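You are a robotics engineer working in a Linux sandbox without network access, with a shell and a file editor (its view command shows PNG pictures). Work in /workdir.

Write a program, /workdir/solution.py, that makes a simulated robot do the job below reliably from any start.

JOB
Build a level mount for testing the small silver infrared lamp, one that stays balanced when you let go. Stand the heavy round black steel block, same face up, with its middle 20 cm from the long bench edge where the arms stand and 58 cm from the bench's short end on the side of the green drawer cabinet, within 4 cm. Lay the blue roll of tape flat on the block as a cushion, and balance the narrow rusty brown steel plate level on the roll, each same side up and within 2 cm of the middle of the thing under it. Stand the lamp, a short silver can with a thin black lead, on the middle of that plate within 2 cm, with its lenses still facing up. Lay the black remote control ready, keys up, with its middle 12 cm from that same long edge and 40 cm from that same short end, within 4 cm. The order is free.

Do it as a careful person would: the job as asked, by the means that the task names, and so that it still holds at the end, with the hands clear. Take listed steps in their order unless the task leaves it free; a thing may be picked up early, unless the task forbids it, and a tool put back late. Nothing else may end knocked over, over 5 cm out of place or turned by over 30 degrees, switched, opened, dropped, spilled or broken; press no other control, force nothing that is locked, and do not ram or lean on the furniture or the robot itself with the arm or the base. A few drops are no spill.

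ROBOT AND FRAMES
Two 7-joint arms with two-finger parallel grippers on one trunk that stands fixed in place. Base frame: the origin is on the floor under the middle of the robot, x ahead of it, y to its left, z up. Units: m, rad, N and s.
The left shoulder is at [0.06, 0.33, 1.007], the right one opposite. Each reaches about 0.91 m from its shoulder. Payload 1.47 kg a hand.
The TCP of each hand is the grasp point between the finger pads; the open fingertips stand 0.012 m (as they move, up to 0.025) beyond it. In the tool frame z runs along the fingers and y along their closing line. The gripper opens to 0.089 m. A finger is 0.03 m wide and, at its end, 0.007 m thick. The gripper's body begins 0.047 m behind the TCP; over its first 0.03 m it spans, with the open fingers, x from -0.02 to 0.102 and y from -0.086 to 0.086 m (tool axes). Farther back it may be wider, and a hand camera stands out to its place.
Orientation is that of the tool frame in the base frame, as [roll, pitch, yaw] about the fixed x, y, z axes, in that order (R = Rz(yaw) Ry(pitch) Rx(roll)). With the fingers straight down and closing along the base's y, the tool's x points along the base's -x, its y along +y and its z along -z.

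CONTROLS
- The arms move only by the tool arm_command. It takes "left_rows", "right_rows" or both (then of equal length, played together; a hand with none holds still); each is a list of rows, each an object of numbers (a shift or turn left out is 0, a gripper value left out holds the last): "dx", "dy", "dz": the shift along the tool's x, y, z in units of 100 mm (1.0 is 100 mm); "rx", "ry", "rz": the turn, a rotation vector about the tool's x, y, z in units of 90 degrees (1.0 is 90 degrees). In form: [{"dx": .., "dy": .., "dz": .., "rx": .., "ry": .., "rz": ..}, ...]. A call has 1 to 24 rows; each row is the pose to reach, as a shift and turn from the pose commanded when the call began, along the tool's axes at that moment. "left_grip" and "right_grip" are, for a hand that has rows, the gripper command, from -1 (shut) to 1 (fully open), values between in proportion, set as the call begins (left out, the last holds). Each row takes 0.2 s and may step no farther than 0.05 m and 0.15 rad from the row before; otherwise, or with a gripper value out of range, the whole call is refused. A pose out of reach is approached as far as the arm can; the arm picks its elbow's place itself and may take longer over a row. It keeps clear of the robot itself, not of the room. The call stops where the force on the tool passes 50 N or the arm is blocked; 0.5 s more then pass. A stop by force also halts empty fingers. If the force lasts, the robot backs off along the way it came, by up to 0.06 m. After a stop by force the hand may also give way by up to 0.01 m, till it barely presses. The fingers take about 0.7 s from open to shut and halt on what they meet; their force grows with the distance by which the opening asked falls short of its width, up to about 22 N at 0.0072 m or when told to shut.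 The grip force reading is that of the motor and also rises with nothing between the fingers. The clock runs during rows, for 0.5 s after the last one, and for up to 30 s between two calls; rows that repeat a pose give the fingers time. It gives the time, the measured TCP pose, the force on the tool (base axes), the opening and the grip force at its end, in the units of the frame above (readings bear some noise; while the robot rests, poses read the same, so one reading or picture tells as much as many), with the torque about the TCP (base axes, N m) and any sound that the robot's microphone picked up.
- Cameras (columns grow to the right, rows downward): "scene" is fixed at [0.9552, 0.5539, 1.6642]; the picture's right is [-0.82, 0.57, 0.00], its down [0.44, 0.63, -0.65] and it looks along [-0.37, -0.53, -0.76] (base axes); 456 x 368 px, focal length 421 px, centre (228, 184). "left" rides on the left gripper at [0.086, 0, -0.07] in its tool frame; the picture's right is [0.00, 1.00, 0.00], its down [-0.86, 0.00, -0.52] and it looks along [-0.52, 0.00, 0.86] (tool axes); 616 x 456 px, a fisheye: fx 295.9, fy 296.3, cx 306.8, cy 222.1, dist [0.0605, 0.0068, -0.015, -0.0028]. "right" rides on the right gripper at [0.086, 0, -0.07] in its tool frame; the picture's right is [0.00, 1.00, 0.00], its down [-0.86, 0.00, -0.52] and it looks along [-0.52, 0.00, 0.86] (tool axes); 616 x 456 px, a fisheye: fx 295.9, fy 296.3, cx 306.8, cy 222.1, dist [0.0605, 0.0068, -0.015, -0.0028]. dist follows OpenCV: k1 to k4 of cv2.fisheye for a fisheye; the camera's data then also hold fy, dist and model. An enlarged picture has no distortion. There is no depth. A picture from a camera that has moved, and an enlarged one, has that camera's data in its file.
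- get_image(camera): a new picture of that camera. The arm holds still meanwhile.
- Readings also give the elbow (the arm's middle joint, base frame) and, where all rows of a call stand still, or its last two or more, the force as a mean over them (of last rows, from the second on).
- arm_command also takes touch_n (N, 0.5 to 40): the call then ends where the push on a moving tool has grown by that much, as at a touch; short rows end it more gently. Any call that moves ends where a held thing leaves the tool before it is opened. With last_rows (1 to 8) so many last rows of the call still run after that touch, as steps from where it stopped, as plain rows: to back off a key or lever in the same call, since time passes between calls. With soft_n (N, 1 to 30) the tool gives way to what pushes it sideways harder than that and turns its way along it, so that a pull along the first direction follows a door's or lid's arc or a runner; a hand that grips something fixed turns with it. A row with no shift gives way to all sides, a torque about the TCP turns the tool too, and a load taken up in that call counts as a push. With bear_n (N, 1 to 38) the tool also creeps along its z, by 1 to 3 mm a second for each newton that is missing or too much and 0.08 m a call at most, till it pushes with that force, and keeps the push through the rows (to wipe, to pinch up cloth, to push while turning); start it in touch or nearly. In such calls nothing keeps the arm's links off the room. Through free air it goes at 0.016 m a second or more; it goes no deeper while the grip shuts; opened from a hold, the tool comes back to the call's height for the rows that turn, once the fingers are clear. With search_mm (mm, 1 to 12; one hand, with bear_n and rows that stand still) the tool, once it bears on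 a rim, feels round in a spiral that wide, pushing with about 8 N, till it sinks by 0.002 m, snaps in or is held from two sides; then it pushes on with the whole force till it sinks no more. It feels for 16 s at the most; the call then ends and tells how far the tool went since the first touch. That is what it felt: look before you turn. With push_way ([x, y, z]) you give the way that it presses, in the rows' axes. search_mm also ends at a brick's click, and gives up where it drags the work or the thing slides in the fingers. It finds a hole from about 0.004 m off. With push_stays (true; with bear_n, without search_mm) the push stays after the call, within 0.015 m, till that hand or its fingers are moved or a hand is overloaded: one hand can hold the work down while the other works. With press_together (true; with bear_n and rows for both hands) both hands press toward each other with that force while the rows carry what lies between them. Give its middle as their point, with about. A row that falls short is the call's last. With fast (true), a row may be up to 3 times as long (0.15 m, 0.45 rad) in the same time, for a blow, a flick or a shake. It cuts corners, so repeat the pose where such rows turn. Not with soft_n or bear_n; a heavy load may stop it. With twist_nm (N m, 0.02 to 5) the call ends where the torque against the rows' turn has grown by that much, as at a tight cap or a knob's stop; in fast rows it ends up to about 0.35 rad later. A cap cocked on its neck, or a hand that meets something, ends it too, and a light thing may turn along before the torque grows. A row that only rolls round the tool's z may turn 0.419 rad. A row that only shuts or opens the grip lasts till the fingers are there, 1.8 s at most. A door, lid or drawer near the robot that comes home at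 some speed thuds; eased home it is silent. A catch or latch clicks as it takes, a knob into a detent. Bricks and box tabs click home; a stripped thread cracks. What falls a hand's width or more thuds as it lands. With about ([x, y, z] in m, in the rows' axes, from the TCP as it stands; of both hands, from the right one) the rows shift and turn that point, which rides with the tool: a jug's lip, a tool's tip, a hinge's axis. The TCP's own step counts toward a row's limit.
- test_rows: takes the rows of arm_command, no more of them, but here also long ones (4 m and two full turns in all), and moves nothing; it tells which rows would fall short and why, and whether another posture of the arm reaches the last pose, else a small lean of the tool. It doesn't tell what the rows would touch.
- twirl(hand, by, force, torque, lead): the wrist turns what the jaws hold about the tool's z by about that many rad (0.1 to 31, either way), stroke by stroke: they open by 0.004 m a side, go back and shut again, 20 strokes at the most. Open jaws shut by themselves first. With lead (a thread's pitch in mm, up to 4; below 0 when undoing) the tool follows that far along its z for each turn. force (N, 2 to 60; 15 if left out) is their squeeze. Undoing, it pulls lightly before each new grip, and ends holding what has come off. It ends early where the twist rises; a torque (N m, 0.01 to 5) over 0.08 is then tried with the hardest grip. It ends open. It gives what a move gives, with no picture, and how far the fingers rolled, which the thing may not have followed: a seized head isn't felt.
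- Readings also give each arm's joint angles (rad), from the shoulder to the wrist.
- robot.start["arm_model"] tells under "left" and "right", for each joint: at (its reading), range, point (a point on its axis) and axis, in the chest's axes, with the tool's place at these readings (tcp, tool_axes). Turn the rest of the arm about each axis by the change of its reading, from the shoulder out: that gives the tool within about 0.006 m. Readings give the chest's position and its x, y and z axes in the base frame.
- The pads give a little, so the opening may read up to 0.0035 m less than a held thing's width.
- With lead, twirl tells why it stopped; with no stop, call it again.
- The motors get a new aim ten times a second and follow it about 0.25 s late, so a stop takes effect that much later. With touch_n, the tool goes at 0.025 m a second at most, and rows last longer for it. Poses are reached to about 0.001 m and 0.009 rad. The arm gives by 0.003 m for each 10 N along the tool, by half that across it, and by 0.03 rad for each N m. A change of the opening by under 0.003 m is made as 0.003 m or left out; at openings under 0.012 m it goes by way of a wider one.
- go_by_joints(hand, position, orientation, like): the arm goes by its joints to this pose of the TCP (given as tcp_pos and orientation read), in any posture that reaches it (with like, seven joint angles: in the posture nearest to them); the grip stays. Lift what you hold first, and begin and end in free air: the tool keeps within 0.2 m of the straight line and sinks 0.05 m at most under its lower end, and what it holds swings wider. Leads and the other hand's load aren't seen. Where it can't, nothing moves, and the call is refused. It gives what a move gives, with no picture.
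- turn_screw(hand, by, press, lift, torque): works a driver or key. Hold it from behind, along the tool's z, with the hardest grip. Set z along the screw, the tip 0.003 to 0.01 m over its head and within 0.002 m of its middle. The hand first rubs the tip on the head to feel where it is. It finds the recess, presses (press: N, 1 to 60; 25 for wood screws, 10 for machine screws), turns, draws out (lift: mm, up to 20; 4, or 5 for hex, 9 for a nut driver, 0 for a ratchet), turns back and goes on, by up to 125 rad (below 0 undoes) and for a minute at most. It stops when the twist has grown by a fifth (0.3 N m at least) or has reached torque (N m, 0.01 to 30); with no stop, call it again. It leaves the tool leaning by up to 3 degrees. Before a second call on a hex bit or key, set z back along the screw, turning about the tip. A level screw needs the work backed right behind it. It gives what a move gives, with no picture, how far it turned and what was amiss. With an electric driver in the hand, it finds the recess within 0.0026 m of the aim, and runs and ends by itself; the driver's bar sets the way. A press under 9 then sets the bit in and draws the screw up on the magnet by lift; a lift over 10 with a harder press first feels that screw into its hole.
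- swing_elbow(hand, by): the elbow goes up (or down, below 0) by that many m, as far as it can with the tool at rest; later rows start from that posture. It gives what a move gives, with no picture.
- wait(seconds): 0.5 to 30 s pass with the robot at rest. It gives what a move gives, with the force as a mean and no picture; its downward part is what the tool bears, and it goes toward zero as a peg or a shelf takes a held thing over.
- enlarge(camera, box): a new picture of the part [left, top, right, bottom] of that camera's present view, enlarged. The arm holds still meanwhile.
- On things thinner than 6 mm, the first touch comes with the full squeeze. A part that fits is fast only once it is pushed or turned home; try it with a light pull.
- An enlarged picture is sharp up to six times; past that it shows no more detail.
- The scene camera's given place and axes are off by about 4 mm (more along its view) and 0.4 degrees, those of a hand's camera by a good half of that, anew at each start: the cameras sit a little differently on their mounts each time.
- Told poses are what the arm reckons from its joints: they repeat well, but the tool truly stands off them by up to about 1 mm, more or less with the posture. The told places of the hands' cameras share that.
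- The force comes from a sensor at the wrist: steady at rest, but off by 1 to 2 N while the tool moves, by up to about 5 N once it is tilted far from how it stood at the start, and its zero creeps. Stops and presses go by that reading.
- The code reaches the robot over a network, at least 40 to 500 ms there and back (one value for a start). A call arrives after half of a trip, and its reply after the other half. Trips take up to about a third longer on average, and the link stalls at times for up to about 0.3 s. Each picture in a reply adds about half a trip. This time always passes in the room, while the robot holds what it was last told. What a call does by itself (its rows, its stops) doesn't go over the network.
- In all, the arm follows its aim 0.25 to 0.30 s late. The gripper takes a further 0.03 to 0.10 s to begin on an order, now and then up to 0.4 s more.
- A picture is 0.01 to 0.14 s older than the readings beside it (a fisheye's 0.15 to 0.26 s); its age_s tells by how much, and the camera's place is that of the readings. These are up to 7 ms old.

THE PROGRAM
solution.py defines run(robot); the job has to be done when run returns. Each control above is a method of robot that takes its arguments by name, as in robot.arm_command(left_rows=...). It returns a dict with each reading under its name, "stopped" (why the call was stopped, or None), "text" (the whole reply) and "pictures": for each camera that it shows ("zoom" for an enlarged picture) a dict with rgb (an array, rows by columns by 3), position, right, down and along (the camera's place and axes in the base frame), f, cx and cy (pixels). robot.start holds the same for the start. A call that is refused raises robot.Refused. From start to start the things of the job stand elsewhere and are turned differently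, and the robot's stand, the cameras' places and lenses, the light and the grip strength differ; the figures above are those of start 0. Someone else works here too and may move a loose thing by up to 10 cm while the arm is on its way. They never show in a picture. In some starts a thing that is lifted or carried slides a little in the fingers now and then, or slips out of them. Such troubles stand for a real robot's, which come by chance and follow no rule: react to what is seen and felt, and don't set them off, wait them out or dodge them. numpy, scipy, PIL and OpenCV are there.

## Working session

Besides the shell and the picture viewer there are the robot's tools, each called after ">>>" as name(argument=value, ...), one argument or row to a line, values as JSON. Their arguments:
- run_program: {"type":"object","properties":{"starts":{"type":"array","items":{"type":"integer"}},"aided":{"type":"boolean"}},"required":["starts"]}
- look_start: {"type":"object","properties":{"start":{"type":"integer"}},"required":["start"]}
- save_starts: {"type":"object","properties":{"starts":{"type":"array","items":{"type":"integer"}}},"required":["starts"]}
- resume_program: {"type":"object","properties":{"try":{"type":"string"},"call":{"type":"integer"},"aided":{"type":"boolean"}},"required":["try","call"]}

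Start 0 reads:
time: 0.0
left_tcp_pos: [0.3483, 0.1786, 1.1435]
left_orientation: [3.14, 0.0, 3.141]
left_wrist_force: [0.0, 0.0, 0.0]
left_ft_torque: [0.0, 0.0, 0.0]
left_grip_width: 0.0888
left_finger_force: 0.0
left_joint angles: [1.265, -0.579, -0.511, 1.97, -0.274, 1.686, -2.347]
left_elbow: [0.0482, 0.4541, 1.277]
right_tcp_pos: [0.382, -0.0865, 1.1604]
right_orientation: [-3.141, 0.0, 3.14]
right_wrist_force: [0.0, 0.0, 0.0]
right_ft_torque: [0.0, 0.0, 0.0]
right_grip_width: 0.0888
right_finger_force: 0.1
right_joint angles: [0.737, -0.206, -0.075, 1.702, -0.016, 1.644, -2.478]
right_elbow: [0.0561, -0.339, 1.3048]
chest position: [-0.0, 0.0001, 1.0072]
chest axes: [[1.0, -0.0002, 0.0], [0.0002, 1.0, 0.0], [0.0, 0.0, 1.0]]
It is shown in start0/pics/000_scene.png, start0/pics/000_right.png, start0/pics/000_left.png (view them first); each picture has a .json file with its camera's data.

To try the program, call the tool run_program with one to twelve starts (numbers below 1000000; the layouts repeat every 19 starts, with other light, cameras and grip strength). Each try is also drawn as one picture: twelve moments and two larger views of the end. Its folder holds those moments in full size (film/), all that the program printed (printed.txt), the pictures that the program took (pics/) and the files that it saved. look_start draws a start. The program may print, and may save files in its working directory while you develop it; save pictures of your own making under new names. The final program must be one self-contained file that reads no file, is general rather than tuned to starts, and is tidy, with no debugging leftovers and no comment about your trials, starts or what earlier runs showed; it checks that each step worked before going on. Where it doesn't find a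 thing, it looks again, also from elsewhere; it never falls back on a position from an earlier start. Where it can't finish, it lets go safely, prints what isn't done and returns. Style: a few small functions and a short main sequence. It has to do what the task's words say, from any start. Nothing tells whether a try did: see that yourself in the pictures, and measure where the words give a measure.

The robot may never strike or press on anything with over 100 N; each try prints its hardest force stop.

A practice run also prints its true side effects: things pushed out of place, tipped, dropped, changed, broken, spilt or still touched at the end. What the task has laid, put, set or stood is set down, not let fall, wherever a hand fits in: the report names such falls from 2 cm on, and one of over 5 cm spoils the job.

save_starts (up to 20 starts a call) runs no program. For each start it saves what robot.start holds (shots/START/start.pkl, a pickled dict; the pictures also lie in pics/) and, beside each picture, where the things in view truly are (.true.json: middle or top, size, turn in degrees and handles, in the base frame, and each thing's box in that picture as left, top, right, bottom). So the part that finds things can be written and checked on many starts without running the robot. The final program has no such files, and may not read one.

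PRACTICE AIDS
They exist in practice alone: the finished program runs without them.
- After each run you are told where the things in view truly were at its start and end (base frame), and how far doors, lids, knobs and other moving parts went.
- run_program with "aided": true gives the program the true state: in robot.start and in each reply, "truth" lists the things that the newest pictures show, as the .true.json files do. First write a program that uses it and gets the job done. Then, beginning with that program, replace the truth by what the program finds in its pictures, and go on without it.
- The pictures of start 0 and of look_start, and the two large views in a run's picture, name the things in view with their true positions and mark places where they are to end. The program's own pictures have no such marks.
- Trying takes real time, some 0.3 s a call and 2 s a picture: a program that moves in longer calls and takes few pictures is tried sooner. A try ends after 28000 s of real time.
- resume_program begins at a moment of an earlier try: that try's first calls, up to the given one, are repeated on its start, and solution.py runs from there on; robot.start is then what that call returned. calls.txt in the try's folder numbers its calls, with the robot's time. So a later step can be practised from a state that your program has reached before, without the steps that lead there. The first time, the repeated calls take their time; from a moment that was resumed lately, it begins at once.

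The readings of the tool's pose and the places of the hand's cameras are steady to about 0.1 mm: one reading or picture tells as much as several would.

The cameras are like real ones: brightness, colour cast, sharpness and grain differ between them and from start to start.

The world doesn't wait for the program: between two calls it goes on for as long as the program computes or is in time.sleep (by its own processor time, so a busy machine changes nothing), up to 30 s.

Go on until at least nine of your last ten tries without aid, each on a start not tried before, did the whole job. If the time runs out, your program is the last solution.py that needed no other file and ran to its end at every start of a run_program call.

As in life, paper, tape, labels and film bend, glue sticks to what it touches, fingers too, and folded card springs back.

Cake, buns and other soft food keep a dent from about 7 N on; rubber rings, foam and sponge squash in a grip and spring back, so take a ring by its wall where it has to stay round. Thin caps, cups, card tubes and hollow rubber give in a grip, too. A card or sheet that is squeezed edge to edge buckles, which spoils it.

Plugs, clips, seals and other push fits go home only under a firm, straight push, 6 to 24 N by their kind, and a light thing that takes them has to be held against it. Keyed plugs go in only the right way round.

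```bash
cd /workdir; ls -laR . | head -50; cat start0/pics/*.json; nproc; python3 -c "import cv2, scipy, numpy; print(cv2.__version__, scipy.__version__, numpy.__version__)"
```

```text
.:
total 16
drwxr-xr-x  4 agent agent 4096 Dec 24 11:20 .
drwxr-xr-x 22 root  root  4096 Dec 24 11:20 ..
drwxr-xr-x  2 agent agent 4096 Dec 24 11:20 pics
drwxr-xr-x  3 agent agent 4096 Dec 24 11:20 start0

./pics:
total 8
drwxr-xr-x 2 agent agent 4096 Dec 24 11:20 .
drwxr-xr-x 4 agent agent 4096 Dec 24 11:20 ..

./start0:
total 12
drwxr-xr-x 3 agent agent 4096 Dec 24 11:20 .
drwxr-xr-x 4 agent agent 4096 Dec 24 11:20 ..
drwxr-xr-x 2 agent agent 4096 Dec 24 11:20 pics

./start0/pics:
total 1100
drwxr-xr-x 2 agent agent   4096 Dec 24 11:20 .
drwxr-xr-x 3 agent agent   4096 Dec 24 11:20 ..
-rw-r--r-- 1 agent agent    270 Jan  1  1970 000_left.json
-rw-r--r-- 1 agent agent 408560 Jan  1  1970 000_left.png
-rw-r--r-- 1 agent agent    273 Jan  1  1970 000_right.json
-rw-r--r-- 1 agent agent 404824 Jan  1  1970 000_right.png
-rw-r--r-- 1 agent agent    196 Jan  1  1970 000_scene.json
-rw-r--r-- 1 agent agent 287742 Jan  1  1970 000_scene.png
{"position": [0.2623, 0.177, 1.2139], "right": [0.0013, 1.0, 0.0015], "down": [0.8563, -0.0018, 0.5165], "along": [0.5165, 0.0006, -0.8563], "f": 295.9, "cx": 306.8, "cy": 222.1, "fy": 296.3, "dist": [0.0605, 0.0068, -0.015, -0.0028], "model": "fisheye", "age_s": 0.232}{"position": [0.2963, -0.0866, 1.2308], "right": [0.0024, 1.0, 0.0006], "down": [0.8563, -0.0023, 0.5166], "along": [0.5166, -0.0007, -0.8563], "f": 295.9, "cx": 306.8, "cy": 222.1, "fy": 296.3, "dist": [0.0605, 0.0068, -0.015, -0.0028], "model": "fisheye", "age_s": 0.222}{"position": [0.9552, 0.5539, 1.6642], "right": [-0.8212, 0.5706, 0.0], "down": [0.436, 0.6274, -0.6452], "along": [-0.3682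, -0.5298, -0.764], "f": 421.3, "cx": 228.0, "cy": 184.0, "age_s": 0.089}2
4.12.0 1.16.1 2.3.5
```

View /workdir/start0/pics/000_scene.png

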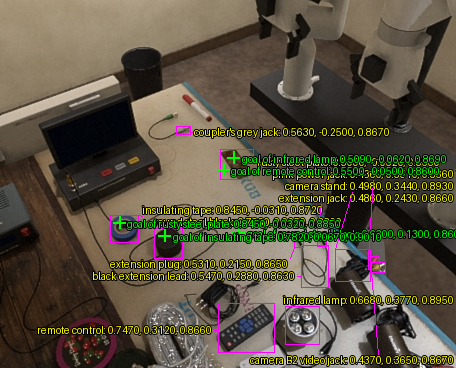

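View /workdir/start0/pics/000_right.png

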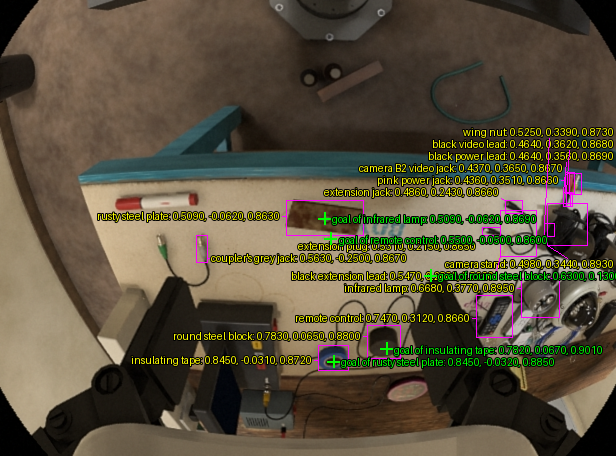

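View /workdir/start0/pics/000_left.png

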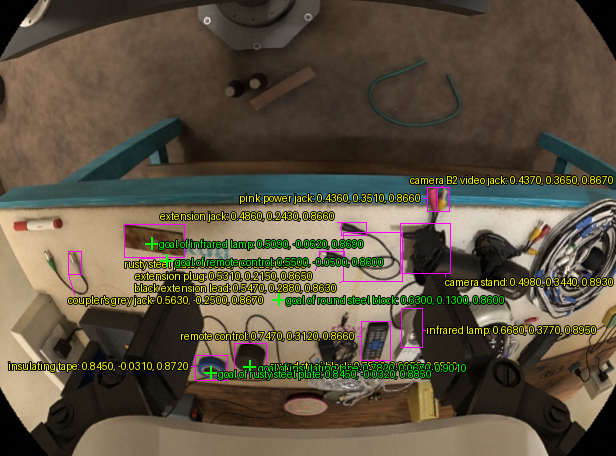

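>>> save_starts(
  starts=[0,1,2,3,4,5,6,7,8,9,10,11,12,13,14,15,16,17,18],
)

```text
shots/0: start.pkl, pics/000_scene.true.json, pics/000_right.true.json, pics/000_left.true.json
shots/1: start.pkl, pics/000_scene.true.json, pics/000_right.true.json, pics/000_left.true.json
shots/2: start.pkl, pics/000_scene.true.json, pics/000_right.true.json, pics/000_left.true.json
shots/3: start.pkl, pics/000_scene.true.json, pics/000_right.true.json, pics/000_left.true.json
shots/4: start.pkl, pics/000_scene.true.json, pics/000_right.true.json, pics/000_left.true.json
start 5: the simulator could not run this start; take another
shots/6: start.pkl, pics/000_scene.true.json, pics/000_right.true.json, pics/000_left.true.json
shots/7: start.pkl, pics/000_scene.true.json, pics/000_right.true.json, pics/000_left.true.json
shots/8: start.pkl, pics/000_scene.true.json, pics/000_right.true.json, pics/000_left.true.json
shots/9: start.pkl, pics/000_scene.true.json, pics/000_right.true.json, pics/000_left.true.json
shots/10: start.pkl, pics/000_scene.true.json, pics/000_right.true.json, pics/000_left.true.json
shots/11: start.pkl, pics/000_scene.true.json, pics/000_right.true.json, pics/000_left.true.json
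shots/12: start.pkl, pics/000_scene.true.json, pics/000_right.true.json, pics/000_left.true.json
shots/13: start.pkl, pics/000_scene.true.json, pics/000_right.true.json, pics/000_left.true.json
shots/14: start.pkl, pics/000_scene.true.json, pics/000_right.true.json, pics/000_left.true.json
shots/15: start.pkl, pics/000_scene.true.json, pics/000_right.true.json, pics/000_left.true.json
shots/16: start.pkl, pics/000_scene.true.json, pics/000_right.true.json, pics/000_left.true.json
shots/17: start.pkl, pics/000_scene.true.json, pics/000_right.true.json, pics/000_left.true.json
shots/18: start.pkl, pics/000_scene.true.json, pics/000_right.true.json, pics/000_left.true.json
```

```bash
cd /workdir; ls shots/0/pics; cat shots/0/pics/000_scene.true.json; echo; python3 -c "
import pickle
s=pickle.load(open('shots/0/start.pkl','rb'))
for k,v in s.items():
    if k!='pictures': print(k,':',v)
for k,v in s['pictures'].items(): print(k,{a:(b if a!='rgb' else b.shape) for a,b in v.items()})
"
```

```text
000_left.json
000_left.png
000_left.true.json
000_right.json
000_right.png
000_right.true.json
000_scene.json
000_scene.png
000_scene.true.json
{"time_s": 0.0, "things": [{"name": "round steel block", "centre": [0.783, 0.065, 0.88], "size": [0.058, 0.058, 0.034], "yaw": -10.0, "tilt": 7, "foot_top_z": [0.859, 0.902], "box": [154, 228, 182, 258]}, {"name": "test area", "top": [0.56, 0.02, 0.86], "size": [0.28, 0.2], "yaw": -90.0}, {"name": "insulating tape", "centre": [0.845, -0.031, 0.872], "size": [0.062, 0.062, 0.019], "yaw": 15.0, "tilt": 5, "foot_top_z": [0.86, 0.884], "box": [110, 215, 138, 242]}, {"name": "rusty steel plate", "centre": [0.509, -0.062, 0.863], "size": [0.111, 0.057, 0.006], "yaw": -90.0, "tilt": 0, "foot_top_z": [0.86, 0.866], "box": [220, 149, 253, 179]}, {"name":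 "infrared lamp", "centre": [0.668, 0.377, 0.895], "size": [0.061, 0.061, 0.044], "yaw": -90.0, "tilt": 0, "foot_top_z": [0.873, 0.917], "box": [285, 306, 319, 344]}, {"name": "remote control", "centre": [0.747, 0.312, 0.866], "size": [0.039, 0.112, 0.013], "yaw": -90.0, "tilt": 0, "foot_top_z": [0.86, 0.873], "box": [218, 303, 274, 352]}, {"name": "extension jack", "centre": [0.486, 0.243, 0.866], "size": [0.012, 0.012, 0.036], "yaw": 173.0, "tilt": 90, "foot_top_z": [0.86, 0.872], "box": [317, 231, 326, 246]}, {"name": "extension plug", "centre": [0.531, 0.215, 0.865], "size": [0.01, 0.01, 0.036], "yaw": -14.0, "tilt": 90, "foot_top_z": [0.86, 0.871], "box": [294, 233, 303, 247]}, {"name": "camera stand", "centre": [0.498, 0.344, 0.893], "handles": [[0.49, 0.342, 0.907]], "moves": "turns", "axis": [0.0, 0.0, 1.0], "pivot": [0.525, 0.339, 0.892], "now": -0.0, "shut_open": [0.0, 70.0], "box": [335, 249, 370, 281]}, {"name": "pink power jack", "centre": [0.436, 0.351, 0.866], "size": [0.012, 0.012, 0.033], "yaw": -169.0, "tilt": 96, "foot_top_z": [0.859, 0.874], "box": [368, 256, 379, 269]}, {"name": "camera B2 video jack", "centre": [0.437, 0.365, 0.867], "size": [0.013, 0.013, 0.032], "yaw": 180.0, "tilt": 91, "foot_top_z": [0.86, 0.874], "box": [371, 262, 385, 272]}, {"name": "black power lead", "centre": [0.464, 0.356, 0.869], "corners": [[0.476, 0.356, 0.87], [0.476, 0.356, 0.87], [0.452, 0.356, 0.868], [0.452, 0.356, 0.868]], "top_z": 0.87}, {"name": "black video lead", "centre": [0.464, 0.362, 0.868], "corners": [[0.476, 0.36, 0.87], [0.453, 0.364, 0.867], [0.453, 0.364, 0.867], [0.476, 0.36, 0.87]], "top_z": 0.87}, {"name": "wing nut", "centre": [0.525, 0.339, 0.873], "handles": [[0.525, 0.339, 0.873]], "moves": "turns", "axis": [0.0, 0.0, -1.0], "pivot": [0.525,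 0.339, 0.892], "now": -0.0, "shut_open": [0.0, 90.0]}, {"name": "black extension lead", "centre": [0.547, 0.288, 0.863], "corners": [[0.583, 0.306, 0.863], [0.559, 0.327, 0.864], [0.492, 0.26, 0.866], [0.536, 0.233, 0.865]], "top_z": 0.866, "box": [301, 245, 328, 287]}, {"name": "coupler's grey jack", "centre": [0.563, -0.25, 0.867], "size": [0.013, 0.013, 0.045], "yaw": 90.0, "tilt": 90, "foot_top_z": [0.86, 0.873], "box": [176, 126, 190, 134]}]}
stopped : None
text : time: 0.0
left_tcp_pos: [0.3483, 0.1786, 1.1435]
left_orientation: [3.14, 0.0, 3.141]
left_wrist_force: [0.0, 0.0, 0.0]
left_ft_torque: [0.0, 0.0, 0.0]
left_grip_width: 0.0888
left_finger_force: 0.0
left_joint angles: [1.265, -0.579, -0.511, 1.97, -0.274, 1.686, -2.347]
left_elbow: [0.0482, 0.4541, 1.277]
right_tcp_pos: [0.382, -0.0865, 1.1604]
right_orientation: [-3.141, 0.0, 3.14]
right_wrist_force: [0.0, 0.0, 0.0]
right_ft_torque: [0.0, 0.0, 0.0]
right_grip_width: 0.0888
right_finger_force: 0.1
right_joint angles: [0.737, -0.206, -0.075, 1.702, -0.016, 1.644, -2.478]
right_elbow: [0.0561, -0.339, 1.3048]
chest position: [-0.0, 0.0001, 1.0072]
chest axes: [[1.0, -0.0002, 0.0], [0.0002, 1.0, 0.0], [0.0, 0.0, 1.0]]
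time : 0.0
left_tcp_pos : [0.3483, 0.1786, 1.1435]
left_orientation : [3.14, 0.0, 3.141]
left_wrist_force : [0.0, 0.0, 0.0]
left_ft_torque : [0.0, 0.0, 0.0]
left_grip_width : 0.0888
left_finger_force : 0.0
left_joint angles : [1.265, -0.579, -0.511, 1.97, -0.274, 1.686, -2.347]
left_elbow : [0.0482, 0.4541, 1.277]
right_tcp_pos : [0.382, -0.0865, 1.1604]
right_orientation : [-3.141, 0.0, 3.14]
right_wrist_force : [0.0, 0.0, 0.0]
right_ft_torque : [0.0, 0.0, 0.0]
right_grip_width : 0.0888
right_finger_force : 0.1
right_joint angles : [0.737, -0.206, -0.075, 1.702, -0.016, 1.644, -2.478]
right_elbow : [0.0561, -0.339, 1.3048]
chest position : [-0.0, 0.0001, 1.0072]
chest axes : [[1.0, -0.0002, 0.0], [0.0002, 1.0, 0.0], [0.0, 0.0, 1.0]]
arm_model : {'left': {'at': [1.26501, -0.58015, -0.51138, 1.97083, -0.27437, 1.68669, -2.34799], 'range': [[-3.05433, 3.05433], [-2.02458, 2.05949], [-3.05433, 3.05433], [-0.05236, 3.15905], [-3.05433, 3.05433], [-1.65806, 3.10669], [-3.05433, 3.05433]], 'point': [[0.06, 0.33, 0.0], [0.06, 0.33, 0.0], [0.0116, 0.4832, 0.2451], [0.0477, 0.4544, 0.2702], [0.2951, 0.2325, 0.3835], [0.2951, 0.2325, 0.3835], [0.3484, 0.1785, 0.2864]], 'axis': [[0.0, 0.0, -1.0], [0.9536, 0.3011, 0.0], [0.1651, -0.5227, -0.8364], [0.7084, 0.6529, -0.2683], [-0.6964, 0.7085, -0.1146], [0.7131, 0.7011, 0.001], [0.0001, -0.0015, 1.0]], 'slides': [False, False, False, False, False, False, False], 'tcp': [0.3484, 0.1787, 0.1366], 'tool_axes': [[-1.0, 0.0002, 0.0001], [0.0002, 1.0, 0.0015], [-0.0001, 0.0015, -1.0]]}, 'right': {'at': [0.73618, -0.20577, -0.07522, 1.70152, -0.01501, 1.64497, -2.47907], 'range': [[-3.05433, 3.05433], [-2.02458, 2.05949], [-3.05433, 3.05433], [-0.05236, 3.15905], [-3.05433, 3.05433], [-1.65806, 3.10669], [-3.05433, 3.05433]], 'point': [[0.06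, -0.33, 0.0], [0.06, -0.33, 0.0], [0.0156, -0.3702, 0.2868], [0.0562, -0.3387, 0.2975], [0.322, -0.1334, 0.4003], [0.322, -0.1334, 0.4003], [0.3819, -0.0867, 0.3033]], 'axis': [[0.0, 0.0, 1.0], [-0.6714, 0.7411, 0.0], [-0.1515, -0.1372, 0.9789], [-0.615, 0.7883, 0.0154], [0.787, 0.6125, 0.0744], [-0.6142, 0.7891, 0.0003], [0.0001, 0.0005, -1.0]], 'slides': [False, False, False, False, False, False, False], 'tcp': [0.382, -0.0866, 0.1535], 'tool_axes': [[-1.0, 0.0012, -0.0001], [0.0012, 1.0, 0.0005], [0.0001, 0.0005, -1.0]]}}
scene {'position': array([0.9552, 0.5539, 1.6642]), 'right': array([-0.8212,  0.5706,  0.    ]), 'down': array([ 0.436 ,  0.6274, -0.6452]), 'along': array([-0.3682, -0.5298, -0.764 ]), 'f': 421.3, 'cx': 228.0, 'cy': 184.0, 'age_s': 0.089, 'rgb': (368, 456, 3)}
right {'position': array([ 0.2963, -0.0866,  1.2308]), 'right': array([2.4e-03, 1.0e+00, 6.0e-04]), 'down': array([ 0.8563, -0.0023,  0.5166]), 'along': array([ 5.166e-01, -7.000e-04, -8.563e-01]), 'f': 295.9, 'cx': 306.8, 'cy': 222.1, 'fy': 296.3, 'dist': array([ 0.0605,  0.0068, -0.015 , -0.0028]), 'model': 'fisheye', 'age_s': 0.222, 'rgb': (456, 616, 3)}
left {'position': array([0.2623, 0.177 , 1.2139]), 'right': array([0.0013, 1.    , 0.0015]), 'down': array([ 0.8563, -0.0018,  0.5165]), 'along': array([ 5.165e-01,  6.000e-04, -8.563e-01]), 'f': 295.9, 'cx': 306.8, 'cy': 222.1, 'fy': 296.3, 'dist': array([ 0.0605,  0.0068, -0.015 , -0.0028]), 'model': 'fisheye', 'age_s': 0.232, 'rgb': (456, 616, 3)}
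```

```bash
cd /workdir; mkdir -p dev; cat > dev/lst.py <<'E'
import json,pickle,glob,os
for s in sorted(int(x) for x in os.listdir('shots')):
    T={}
    for c in ['scene','left','right']:
        for t in json.load(open(f'shots/{s}/pics/000_{c}.true.json'))['things']:
            T.setdefault(t['name'],t)
    st=pickle.load(open(f'shots/{s}/start.pkl','rb'))
    print('---',s,st['left_tcp_pos'],st['right_tcp_pos'],st['chest position'],st['pictures']['scene']['position'],st['pictures']['scene']['f'],'area',T.get('test area'))
    for n in ['round steel block','insulating tape','rusty steel plate','infrared lamp','remote control']:
        t=T.get(n)
        print('   ',n,t and (t['centre'],t['size'],t['yaw'],t['tilt'],t['foot_top_z']))
E
python3 dev/lst.py
python3 -c "
import cv2,numpy as np,os
S=sorted(int(x) for x in os.listdir('shots'))
im=[cv2.imread(f'shots/{s}/pics/000_scene.png') for s in S]
print([i.shape for i in im])
for k in range(2):
    cv2.imwrite(f'dev/sc{k}.png',np.vstack([np.hstack(im[k*9+r*3:k*9+r*3+3]) for r in range(3)]))
"
```

```text
--- 0 [0.3483, 0.1786, 1.1435] [0.382, -0.0865, 1.1604] [-0.0, 0.0001, 1.0072] [0.9552 0.5539 1.6642] 421.3 area {'name': 'test area', 'top': [0.56, 0.02, 0.86], 'size': [0.28, 0.2], 'yaw': -90.0}
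    round steel block ([0.783, 0.065, 0.88], [0.058, 0.058, 0.034], -10.0, 7, [0.859, 0.902])
    insulating tape ([0.845, -0.031, 0.872], [0.062, 0.062, 0.019], 15.0, 5, [0.86, 0.884])
    rusty steel plate ([0.509, -0.062, 0.863], [0.111, 0.057, 0.006], -90.0, 0, [0.86, 0.866])
    infrared lamp ([0.668, 0.377, 0.895], [0.061, 0.061, 0.044], -90.0, 0, [0.873, 0.917])
    remote control ([0.747, 0.312, 0.866], [0.039, 0.112, 0.013], -90.0, 0, [0.86, 0.873])
--- 1 [0.3201, -0.0149, 1.1717] [0.1857, -0.7102, 1.1955] [0.0001, 0.0, 1.0071] [ 0.983 -0.33   1.634] 363.0 area {'name': 'test area', 'top': [0.375, -0.417, 0.86], 'size': [0.28, 0.2], 'yaw': -135.0}
    round steel block ([0.592, -0.536, 0.879], [0.058, 0.058, 0.034], 48.0, 5, [0.86, 0.899])
    insulating tape ([0.487, -0.565, 0.873], [0.062, 0.062, 0.019], -83.0, 6, [0.858, 0.887])
    rusty steel plate ([0.405, -0.438, 0.863], [0.111, 0.057, 0.006], -135.0, 0, [0.86, 0.866])
    infrared lamp ([0.703, -0.241, 0.895], [0.061, 0.061, 0.044], -135.0, 0, [0.873, 0.917])
    remote control ([0.714, -0.343, 0.866], [0.039, 0.112, 0.013], -135.0, 0, [0.86, 0.873])
--- 2 [0.387, -0.0593, 1.0718] [0.3353, -0.5071, 1.1572] [0.0001, -0.0001, 1.007] [ 1.0461 -0.2519  1.571 ] 448.8 area {'name': 'test area', 'top': [0.304, -0.417, 0.86], 'size': [0.28, 0.2], 'yaw': -135.0}
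    round steel block ([0.465, -0.49, 0.877], [0.058, 0.058, 0.034], 63.0, 0, [0.86, 0.894])
    insulating tape ([0.526, -0.649, 0.872], [0.062, 0.062, 0.019], 68.0, 4, [0.859, 0.884])
    rusty steel plate ([0.246, -0.447, 0.863], [0.111, 0.057, 0.006], -135.0, 0, [0.86, 0.866])
    infrared lamp ([0.633, -0.241, 0.895], [0.061, 0.061, 0.044], -135.0, 0, [0.873, 0.917])
    remote control ([0.643, -0.343, 0.866], [0.039, 0.112, 0.013], -135.0, 0, [0.86, 0.873])
--- 3 [0.3273, 0.2152, 1.1813] [0.3723, -0.1212, 1.1802] [-0.0, 0.0001, 1.0069] [0.6649 0.6706 1.6531] 403.1 area {'name': 'test area', 'top': [0.51, 0.02, 0.86], 'size': [0.28, 0.2], 'yaw': -90.0}
    round steel block ([0.802, 0.105, 0.877], [0.058, 0.058, 0.034], 106.0, 0, [0.86, 0.894])
    insulating tape ([0.637, -0.007, 0.873], [0.062, 0.062, 0.019], -17.0, 7, [0.858, 0.888])
    rusty steel plate ([0.458, -0.016, 0.863], [0.111, 0.057, 0.006], -90.0, 0, [0.86, 0.866])
    infrared lamp ([0.618, 0.377, 0.895], [0.061, 0.061, 0.044], -90.0, 0, [0.873, 0.917])
    remote control ([0.697, 0.312, 0.866], [0.039, 0.112, 0.013], -90.0, 0, [0.86, 0.873])
--- 4 [0.3744, 0.1148, 1.1675] [0.443, -0.2364, 1.1248] [0.0, 0.0, 1.007] [ 1.3223 -0.156   1.4415] 415.4 area {'name': 'test area', 'top': [0.56, -0.13, 0.86], 'size': [0.28, 0.2], 'yaw': -90.0}
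    round steel block ([0.721, -0.172, 0.88], [0.058, 0.058, 0.034], 161.0, 7, [0.859, 0.901])
    insulating tape ([0.888, -0.07, 0.872], [0.062, 0.062, 0.019], -154.0, 5, [0.859, 0.885])
    rusty steel plate ([0.525, -0.254, 0.863], [0.111, 0.057, 0.006], -90.0, 0, [0.86, 0.866])
    infrared lamp ([0.668, 0.227, 0.895], [0.061, 0.061, 0.044], -90.0, 0, [0.873, 0.917])
    remote control ([0.62, 0.088, 0.866], [0.039, 0.112, 0.013], -177.0, 0, [0.86, 0.873])
--- 6 [0.3648, 0.1441, 1.1567] [0.3439, -0.1862, 1.1715] [-0.0001, 0.0001, 1.0071] [1.0123 0.2174 1.6738] 399.9 area {'name': 'test area', 'top': [0.51, -0.08, 0.86], 'size': [0.28, 0.2], 'yaw': -90.0}
    round steel block ([0.828, -0.102, 0.877], [0.058, 0.058, 0.034], -77.0, 0, [0.86, 0.894])
    insulating tape ([0.771, -0.069, 0.872], [0.062, 0.062, 0.019], 97.0, 5, [0.86, 0.885])
    rusty steel plate ([0.589, -0.212, 0.863], [0.111, 0.057, 0.006], -90.0, 0, [0.86, 0.866])
    infrared lamp ([0.618, 0.277, 0.895], [0.061, 0.061, 0.044], -90.0, 0, [0.873, 0.917])
    remote control ([0.697, 0.212, 0.866], [0.039, 0.112, 0.013], -90.0, 0, [0.86, 0.873])
--- 7 [0.3657, 0.1397, 1.1444] [0.3553, -0.165, 1.1791] [0.0001, 0.0, 1.0071] [1.1566 0.5759 1.495 ] 429.5 area {'name': 'test area', 'top': [0.61, -0.03, 0.86], 'size': [0.28, 0.2], 'yaw': -90.0}
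    round steel block ([0.738, -0.016, 0.879], [0.058, 0.058, 0.034], 108.0, 5, [0.86, 0.899])
    insulating tape ([0.863, -0.088, 0.872], [0.062, 0.062, 0.019], 36.0, 5, [0.859, 0.885])
    rusty steel plate ([0.664, -0.096, 0.863], [0.111, 0.057, 0.006], -90.0, 0, [0.86, 0.866])
    infrared lamp ([0.718, 0.327, 0.895], [0.061, 0.061, 0.044], -90.0, 0, [0.873, 0.917])
    remote control ([0.797, 0.262, 0.866], [0.039, 0.112, 0.013], -90.0, 0, [0.86, 0.873])
--- 8 [0.3712, 0.1231, 1.1835] [0.3638, -0.1462, 1.1717] [0.0, -0.0, 1.0071] [ 1.1823 -0.1469  1.4172] 421.8 area {'name': 'test area', 'top': [0.51, -0.08, 0.86], 'size': [0.28, 0.2], 'yaw': -90.0}
    round steel block ([0.657, -0.007, 0.881], [0.058, 0.058, 0.034], -53.0, 0, [0.864, 0.898])
    insulating tape ([0.744, -0.085, 0.875], [0.062, 0.062, 0.019], -121.0, 10, [0.858, 0.891])
    rusty steel plate ([0.494, -0.152, 0.863], [0.111, 0.057, 0.006], -90.0, 0, [0.86, 0.866])
    infrared lamp ([0.618, 0.277, 0.895], [0.061, 0.061, 0.044], -90.0, 0, [0.873, 0.917])
    remote control ([0.697, 0.212, 0.866], [0.039, 0.112, 0.013], -90.0, 0, [0.86, 0.873])
--- 9 [0.373, 0.1194, 1.1796] [0.3422, -0.1906, 1.1207] [0.0001, 0.0001, 1.0072] [0.8221 0.4695 1.6136] 414.6 area {'name': 'test area', 'top': [0.51, -0.08, 0.86], 'size': [0.28, 0.2], 'yaw': -90.0}
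    round steel block ([0.804, -0.055, 0.881], [0.058, 0.058, 0.034], 78.0, 0, [0.864, 0.898])
    insulating tape ([0.67, -0.165, 0.869], [0.062, 0.062, 0.019], -18.0, 0, [0.86, 0.879])
    rusty steel plate ([0.584, -0.22, 0.863], [0.111, 0.057, 0.006], -90.0, 0, [0.86, 0.866])
    infrared lamp ([0.618, 0.277, 0.895], [0.061, 0.061, 0.044], -90.0, 0, [0.873, 0.917])
    remote control ([0.697, 0.212, 0.866], [0.039, 0.112, 0.013], -90.0, 0, [0.86, 0.873])
--- 10 [0.3472, 0.181, 1.1161] [0.3634, -0.1458, 1.1753] [-0.0001, -0.0002, 1.007] [ 1.0286 -0.0428  1.6618] 436.8 area {'name': 'test area', 'top': [0.56, -0.03, 0.86], 'size': [0.28, 0.2], 'yaw': -90.0}
    round steel block ([0.778, 0.058, 0.877], [0.058, 0.058, 0.034], -88.0, 0, [0.86, 0.894])
    insulating tape ([0.733, -0.104, 0.873], [0.062, 0.062, 0.019], -49.0, 7, [0.859, 0.888])
    rusty steel plate ([0.52, -0.03, 0.863], [0.111, 0.057, 0.006], -90.0, 0, [0.86, 0.866])
    infrared lamp ([0.668, 0.327, 0.895], [0.061, 0.061, 0.044], -90.0, 0, [0.873, 0.917])
    remote control ([0.747, 0.262, 0.866], [0.039, 0.112, 0.013], -90.0, 0, [0.86, 0.873])
--- 11 [0.3726, 0.1206, 1.1995] [0.335, -0.2032, 1.1176] [-0.0, 0.0, 1.0071] [ 0.5838 -0.7274  1.4784] 405.8 area {'name': 'test area', 'top': [0.56, -0.13, 0.86], 'size': [0.28, 0.2], 'yaw': -90.0}
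    round steel block ([0.83, -0.165, 0.877], [0.058, 0.058, 0.034], -24.0, 0, [0.86, 0.894])
    insulating tape ([0.714, -0.144, 0.873], [0.062, 0.062, 0.019], -114.0, 6, [0.859, 0.887])
    rusty steel plate ([0.474, -0.133, 0.863], [0.111, 0.057, 0.006], -90.0, 0, [0.86, 0.866])
    infrared lamp ([0.668, 0.227, 0.895], [0.061, 0.061, 0.044], -90.0, 0, [0.873, 0.917])
    remote control ([0.747, 0.162, 0.866], [0.039, 0.112, 0.013], -90.0, 0, [0.86, 0.873])
--- 12 [0.3597, 0.1551, 1.1638] [0.3431, -0.1896, 1.158] [-0.0001, -0.0, 1.007] [1.0997 0.489  1.499 ] 461.1 area {'name': 'test area', 'top': [0.51, -0.08, 0.86], 'size': [0.28, 0.2], 'yaw': -90.0}
    round steel block ([0.639, -0.096, 0.881], [0.058, 0.058, 0.034], 8.0, 0, [0.863, 0.898])
    insulating tape ([0.798, -0.165, 0.872], [0.062, 0.062, 0.019], -104.0, 5, [0.859, 0.885])
    rusty steel plate ([0.522, -0.141, 0.863], [0.111, 0.057, 0.006], -90.0, 0, [0.86, 0.866])
    infrared lamp ([0.618, 0.277, 0.895], [0.061, 0.061, 0.044], -90.0, 0, [0.873, 0.917])
    remote control ([0.697, 0.212, 0.866], [0.039, 0.112, 0.013], -90.0, 0, [0.86, 0.873])
--- 13 [0.3655, 0.1422, 1.19] [0.3564, -0.1622, 1.1282] [-0.0, 0.0001, 1.007] [ 0.8289 -0.632   1.9666] 505.5 area {'name': 'test area', 'top': [0.51, -0.08, 0.86], 'size': [0.28, 0.2], 'yaw': -90.0}
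    round steel block ([0.797, -0.02, 0.88], [0.058, 0.058, 0.034], -66.0, 6, [0.859, 0.901])
    insulating tape ([0.696, -0.102, 0.872], [0.062, 0.062, 0.019], -105.0, 4, [0.859, 0.884])
    rusty steel plate ([0.488, -0.207, 0.863], [0.111, 0.057, 0.006], -90.0, 0, [0.86, 0.866])
    infrared lamp ([0.618, 0.277, 0.895], [0.061, 0.061, 0.044], -90.0, 0, [0.873, 0.917])
    remote control ([0.697, 0.212, 0.866], [0.039, 0.112, 0.013], -90.0, 0, [0.86, 0.873])
--- 14 [0.3549, 0.1657, 1.1478] [0.3397, -0.1951, 1.1348] [0.0001, -0.0, 1.0072] [0.9735 0.4977 1.607 ] 427.0 area {'name': 'test area', 'top': [0.56, -0.08, 0.86], 'size': [0.28, 0.2], 'yaw': -90.0}
    round steel block ([0.842, -0.134, 0.88], [0.058, 0.058, 0.034], -64.0, 7, [0.859, 0.902])
    insulating tape ([0.7, -0.088, 0.874], [0.062, 0.062, 0.019], 161.0, 9, [0.86, 0.889])
    rusty steel plate ([0.478, -0.187, 0.863], [0.111, 0.057, 0.006], -90.0, 0, [0.86, 0.866])
    infrared lamp ([0.668, 0.277, 0.895], [0.061, 0.061, 0.044], -90.0, 0, [0.873, 0.917])
    remote control ([0.747, 0.212, 0.866], [0.039, 0.112, 0.013], -90.0, 0, [0.86, 0.873])
--- 15 [0.2849, 0.4365, 1.1842] [0.3905, 0.0309, 1.12] [-0.0, 0.0002, 1.0069] [0.9484 0.4732 1.6529] 388.6 area {'name': 'test area', 'top': [0.452, 0.34, 0.86], 'size': [0.28, 0.2], 'yaw': -45.0}
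    round steel block ([0.618, 0.526, 0.877], [0.058, 0.058, 0.034], 103.0, 0, [0.86, 0.894])
    insulating tape ([0.687, 0.474, 0.872], [0.062, 0.062, 0.019], 23.0, 5, [0.86, 0.885])
    rusty steel plate ([0.387, 0.285, 0.863], [0.111, 0.057, 0.006], -45.0, 0, [0.86, 0.866])
    infrared lamp ([0.276, 0.668, 0.895], [0.061, 0.061, 0.044], -45.0, 0, [0.873, 0.917])
    remote control ([0.378, 0.679, 0.866], [0.039, 0.112, 0.013], -45.0, 0, [0.86, 0.873])
--- 16 [0.3445, 0.1864, 1.1825] [0.3748, -0.1124, 1.1372] [-0.0001, -0.0, 1.007] [ 1.0966 -0.3117  1.4028] 409.3 area {'name': 'test area', 'top': [0.51, -0.08, 0.86], 'size': [0.28, 0.2], 'yaw': -90.0}
    round steel block ([0.619, -0.009, 0.88], [0.058, 0.058, 0.034], 56.0, 6, [0.859, 0.901])
    insulating tape ([0.741, -0.039, 0.873], [0.062, 0.062, 0.019], -145.0, 7, [0.859, 0.887])
    rusty steel plate ([0.454, -0.096, 0.863], [0.111, 0.057, 0.006], -90.0, 0, [0.86, 0.866])
    infrared lamp ([0.618, 0.277, 0.895], [0.061, 0.061, 0.044], -90.0, 0, [0.873, 0.917])
    remote control ([0.697, 0.212, 0.866], [0.039, 0.112, 0.013], -90.0, 0, [0.86, 0.873])
--- 17 [0.3466, 0.1822, 1.133] [0.3747, -0.1117, 1.1059] [-0.0001, -0.0, 1.007] [0.8559 0.4968 1.5966] 428.2 area {'name': 'test area', 'top': [0.56, -0.08, 0.86], 'size': [0.28, 0.2], 'yaw': -90.0}
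    round steel block ([0.701, 0.027, 0.88], [0.058, 0.058, 0.034], -111.0, 5, [0.859, 0.9])
    insulating tape ([0.693, -0.086, 0.872], [0.062, 0.062, 0.019], -73.0, 5, [0.859, 0.884])
    rusty steel plate ([0.486, -0.032, 0.863], [0.111, 0.057, 0.006], -90.0, 0, [0.86, 0.866])
    infrared lamp ([0.668, 0.277, 0.895], [0.061, 0.061, 0.044], -90.0, 0, [0.873, 0.917])
    remote control ([0.747, 0.212, 0.866], [0.039, 0.112, 0.013], -90.0, 0, [0.86, 0.873])
--- 18 [0.364, 0.1427, 1.1019] [0.3608, -0.1513, 1.1825] [-0.0001, 0.0001, 1.007] [ 1.1748 -0.1006  1.6371] 379.2 area {'name': 'test area', 'top': [0.56, -0.08, 0.86], 'size': [0.28, 0.2], 'yaw': -90.0}
    round steel block ([0.82, -0.063, 0.879], [0.058, 0.058, 0.034], -46.0, 4, [0.859, 0.899])
    insulating tape ([0.888, -0.126, 0.871], [0.062, 0.062, 0.019], -88.0, 4, [0.86, 0.883])
    rusty steel plate ([0.563, -0.119, 0.863], [0.111, 0.057, 0.006], -90.0, 0, [0.86, 0.866])
    infrared lamp ([0.668, 0.277, 0.895], [0.061, 0.061, 0.044], -90.0, 0, [0.873, 0.917])
    remote control ([0.747, 0.212, 0.866], [0.039, 0.112, 0.013], -90.0, 0, [0.86, 0.873])
[(368, 456, 3), (368, 456, 3), (368, 456, 3), (368, 456, 3), (368, 456, 3), (368, 456, 3), (368, 456, 3), (368, 456, 3), (368, 456, 3), (368, 456, 3), (368, 456, 3), (368, 456, 3), (368, 456, 3), (368, 456, 3), (368, 456, 3), (368, 456, 3), (368, 456, 3), (368, 456, 3)]
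```

View /workdir/dev/sc0.png

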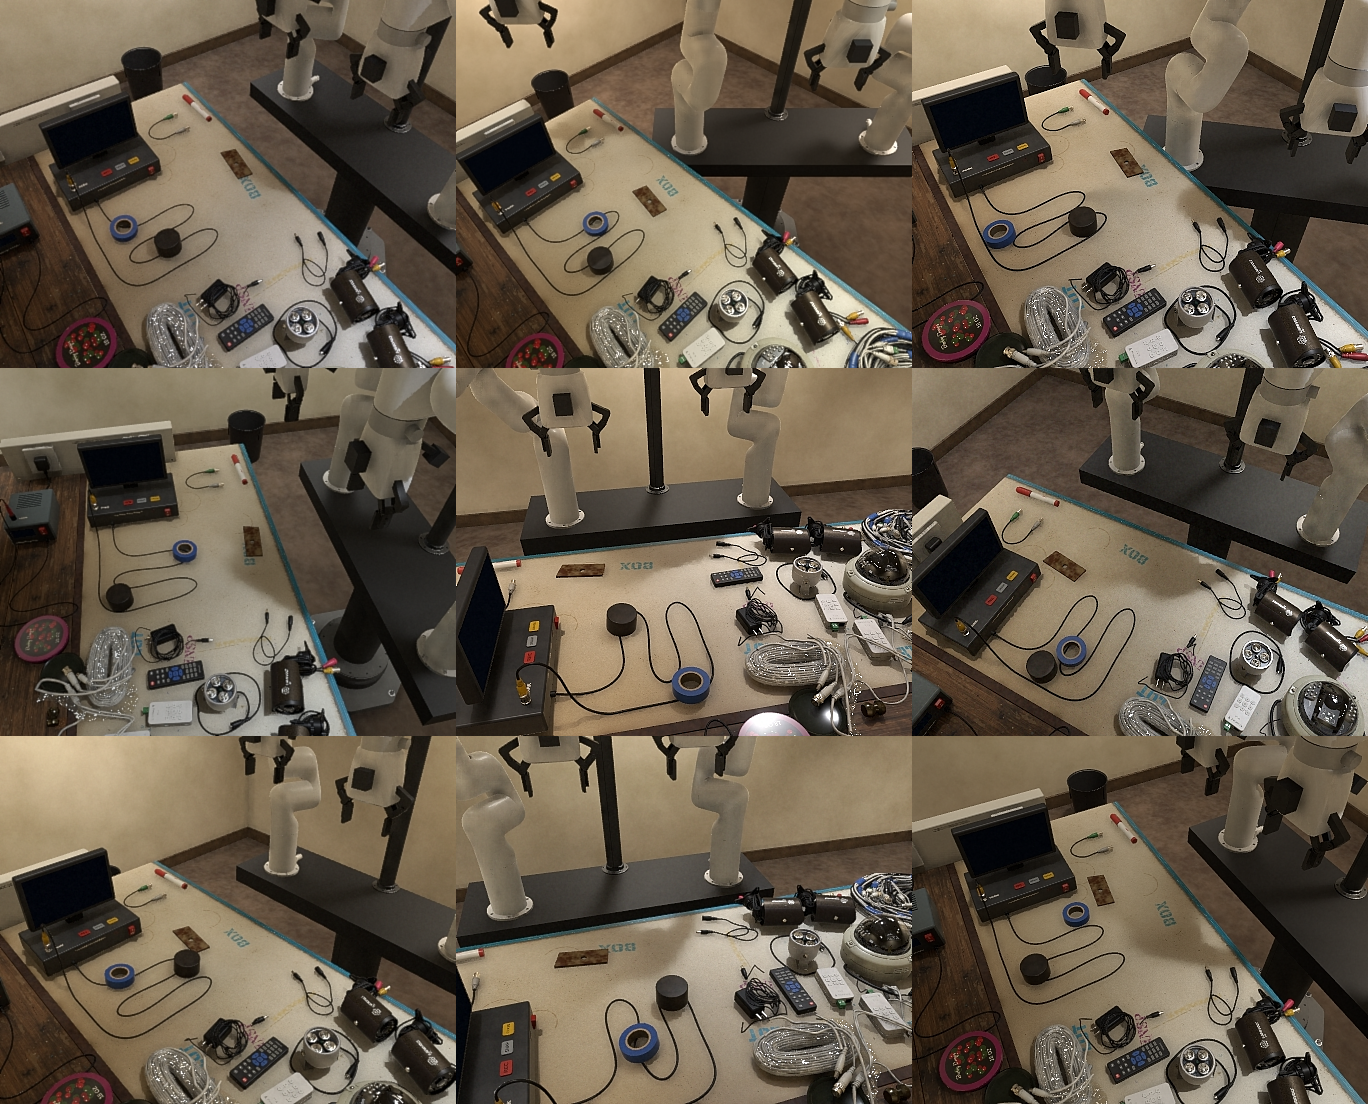

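View /workdir/dev/sc1.png

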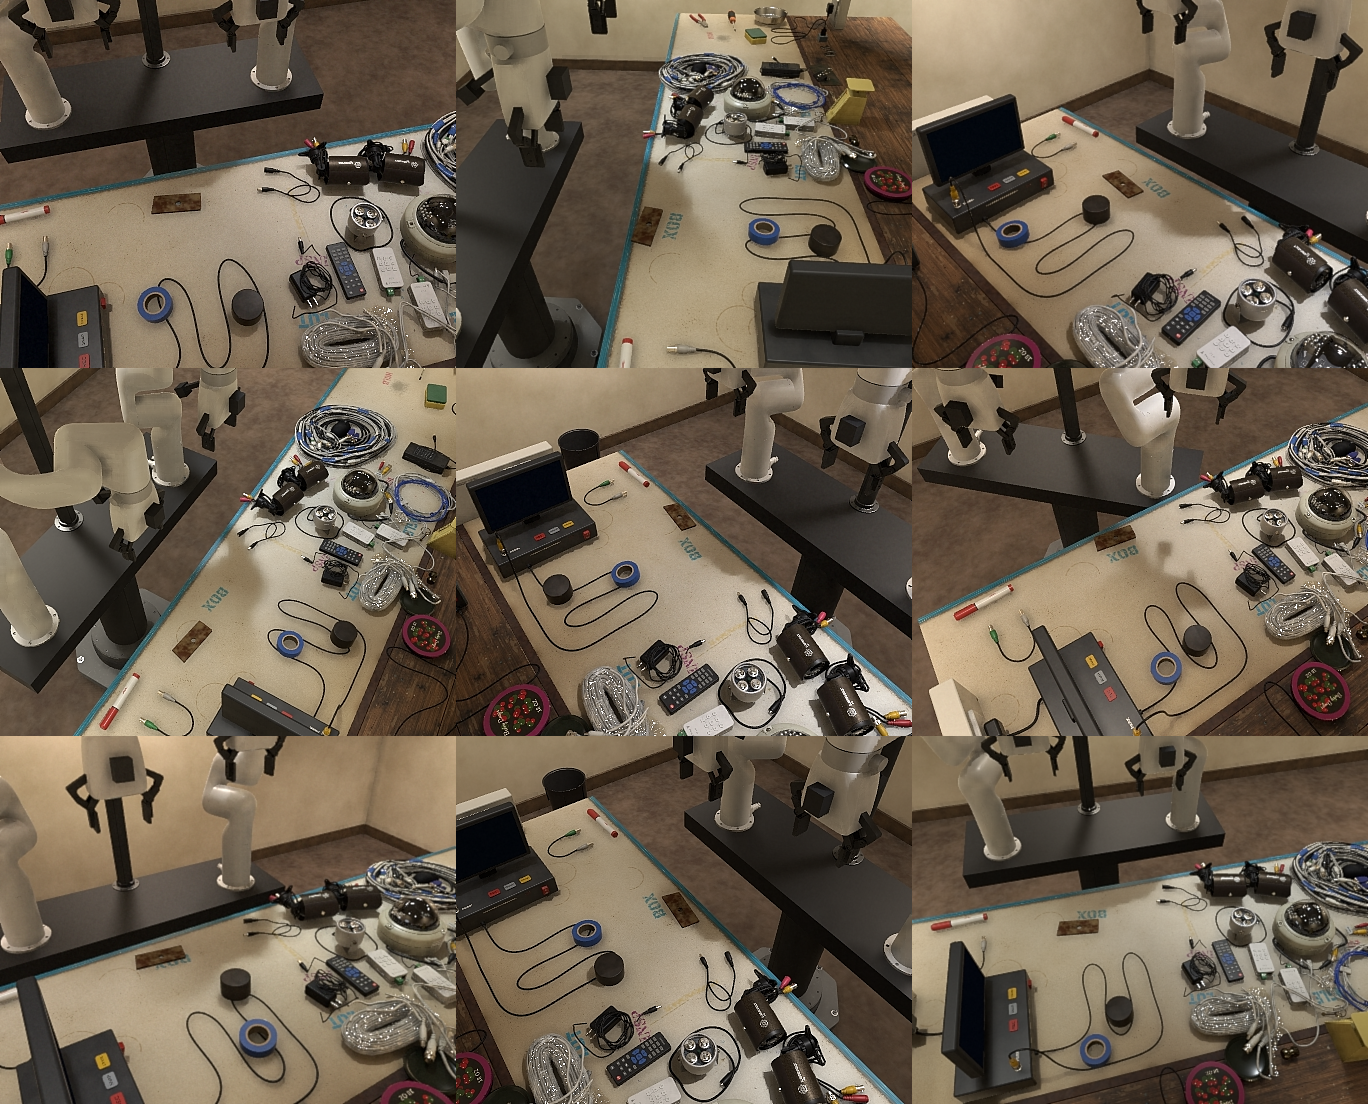

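>>> look_start(
  start=15,
)

```text
time: 0.0
left_tcp_pos: [0.2849, 0.4365, 1.1842]
left_orientation: [-3.142, 0.0, -3.14]
left_wrist_force: [0.0, 0.0, 0.0]
left_ft_torque: [0.0, 0.0, 0.0]
left_grip_width: 0.0887
left_finger_force: 0.1
left_joint angles: [-1.012, -0.717, 0.29, 1.974, 0.197, 1.859, 2.409]
left_elbow: [-0.0091, 0.191, 1.261]
right_tcp_pos: [0.3905, 0.0309, 1.12]
right_orientation: [3.141, 0.0, -3.142]
right_wrist_force: [0.0, 0.0, 0.0]
right_ft_torque: [0.0, 0.0, 0.0]
right_grip_width: 0.0887
right_finger_force: 0.1
right_joint angles: [0.757, 0.058, 0.075, 1.536, -0.005, 1.548, -2.309]
right_elbow: [0.1079, -0.2801, 1.297]
chest position: [-0.0, 0.0002, 1.0069]
chest axes: [[1.0, 0.0004, 0.0], [-0.0004, 1.0, 0.0], [0.0, 0.0, 1.0]]
pictures: runs/002_start15/pics/000_scene.png, runs/002_start15/pics/000_right.png, runs/002_start15/pics/000_left.png
```

View /workdir/runs/002_start15/pics/000_scene.png

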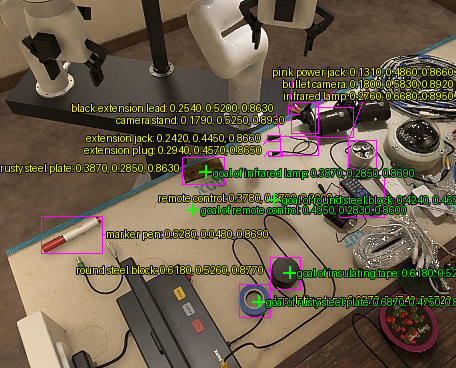

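```bash
cd /workdir; python3 -c "
import cv2,numpy as np,os
S=[0,1,15]
cv2.imwrite('dev/h.png',np.vstack([np.hstack([cv2.imread(f'shots/{s}/pics/000_{c}.png') for c in ['right','left']]) for s in S]))
"
```

```text
(no output)
```

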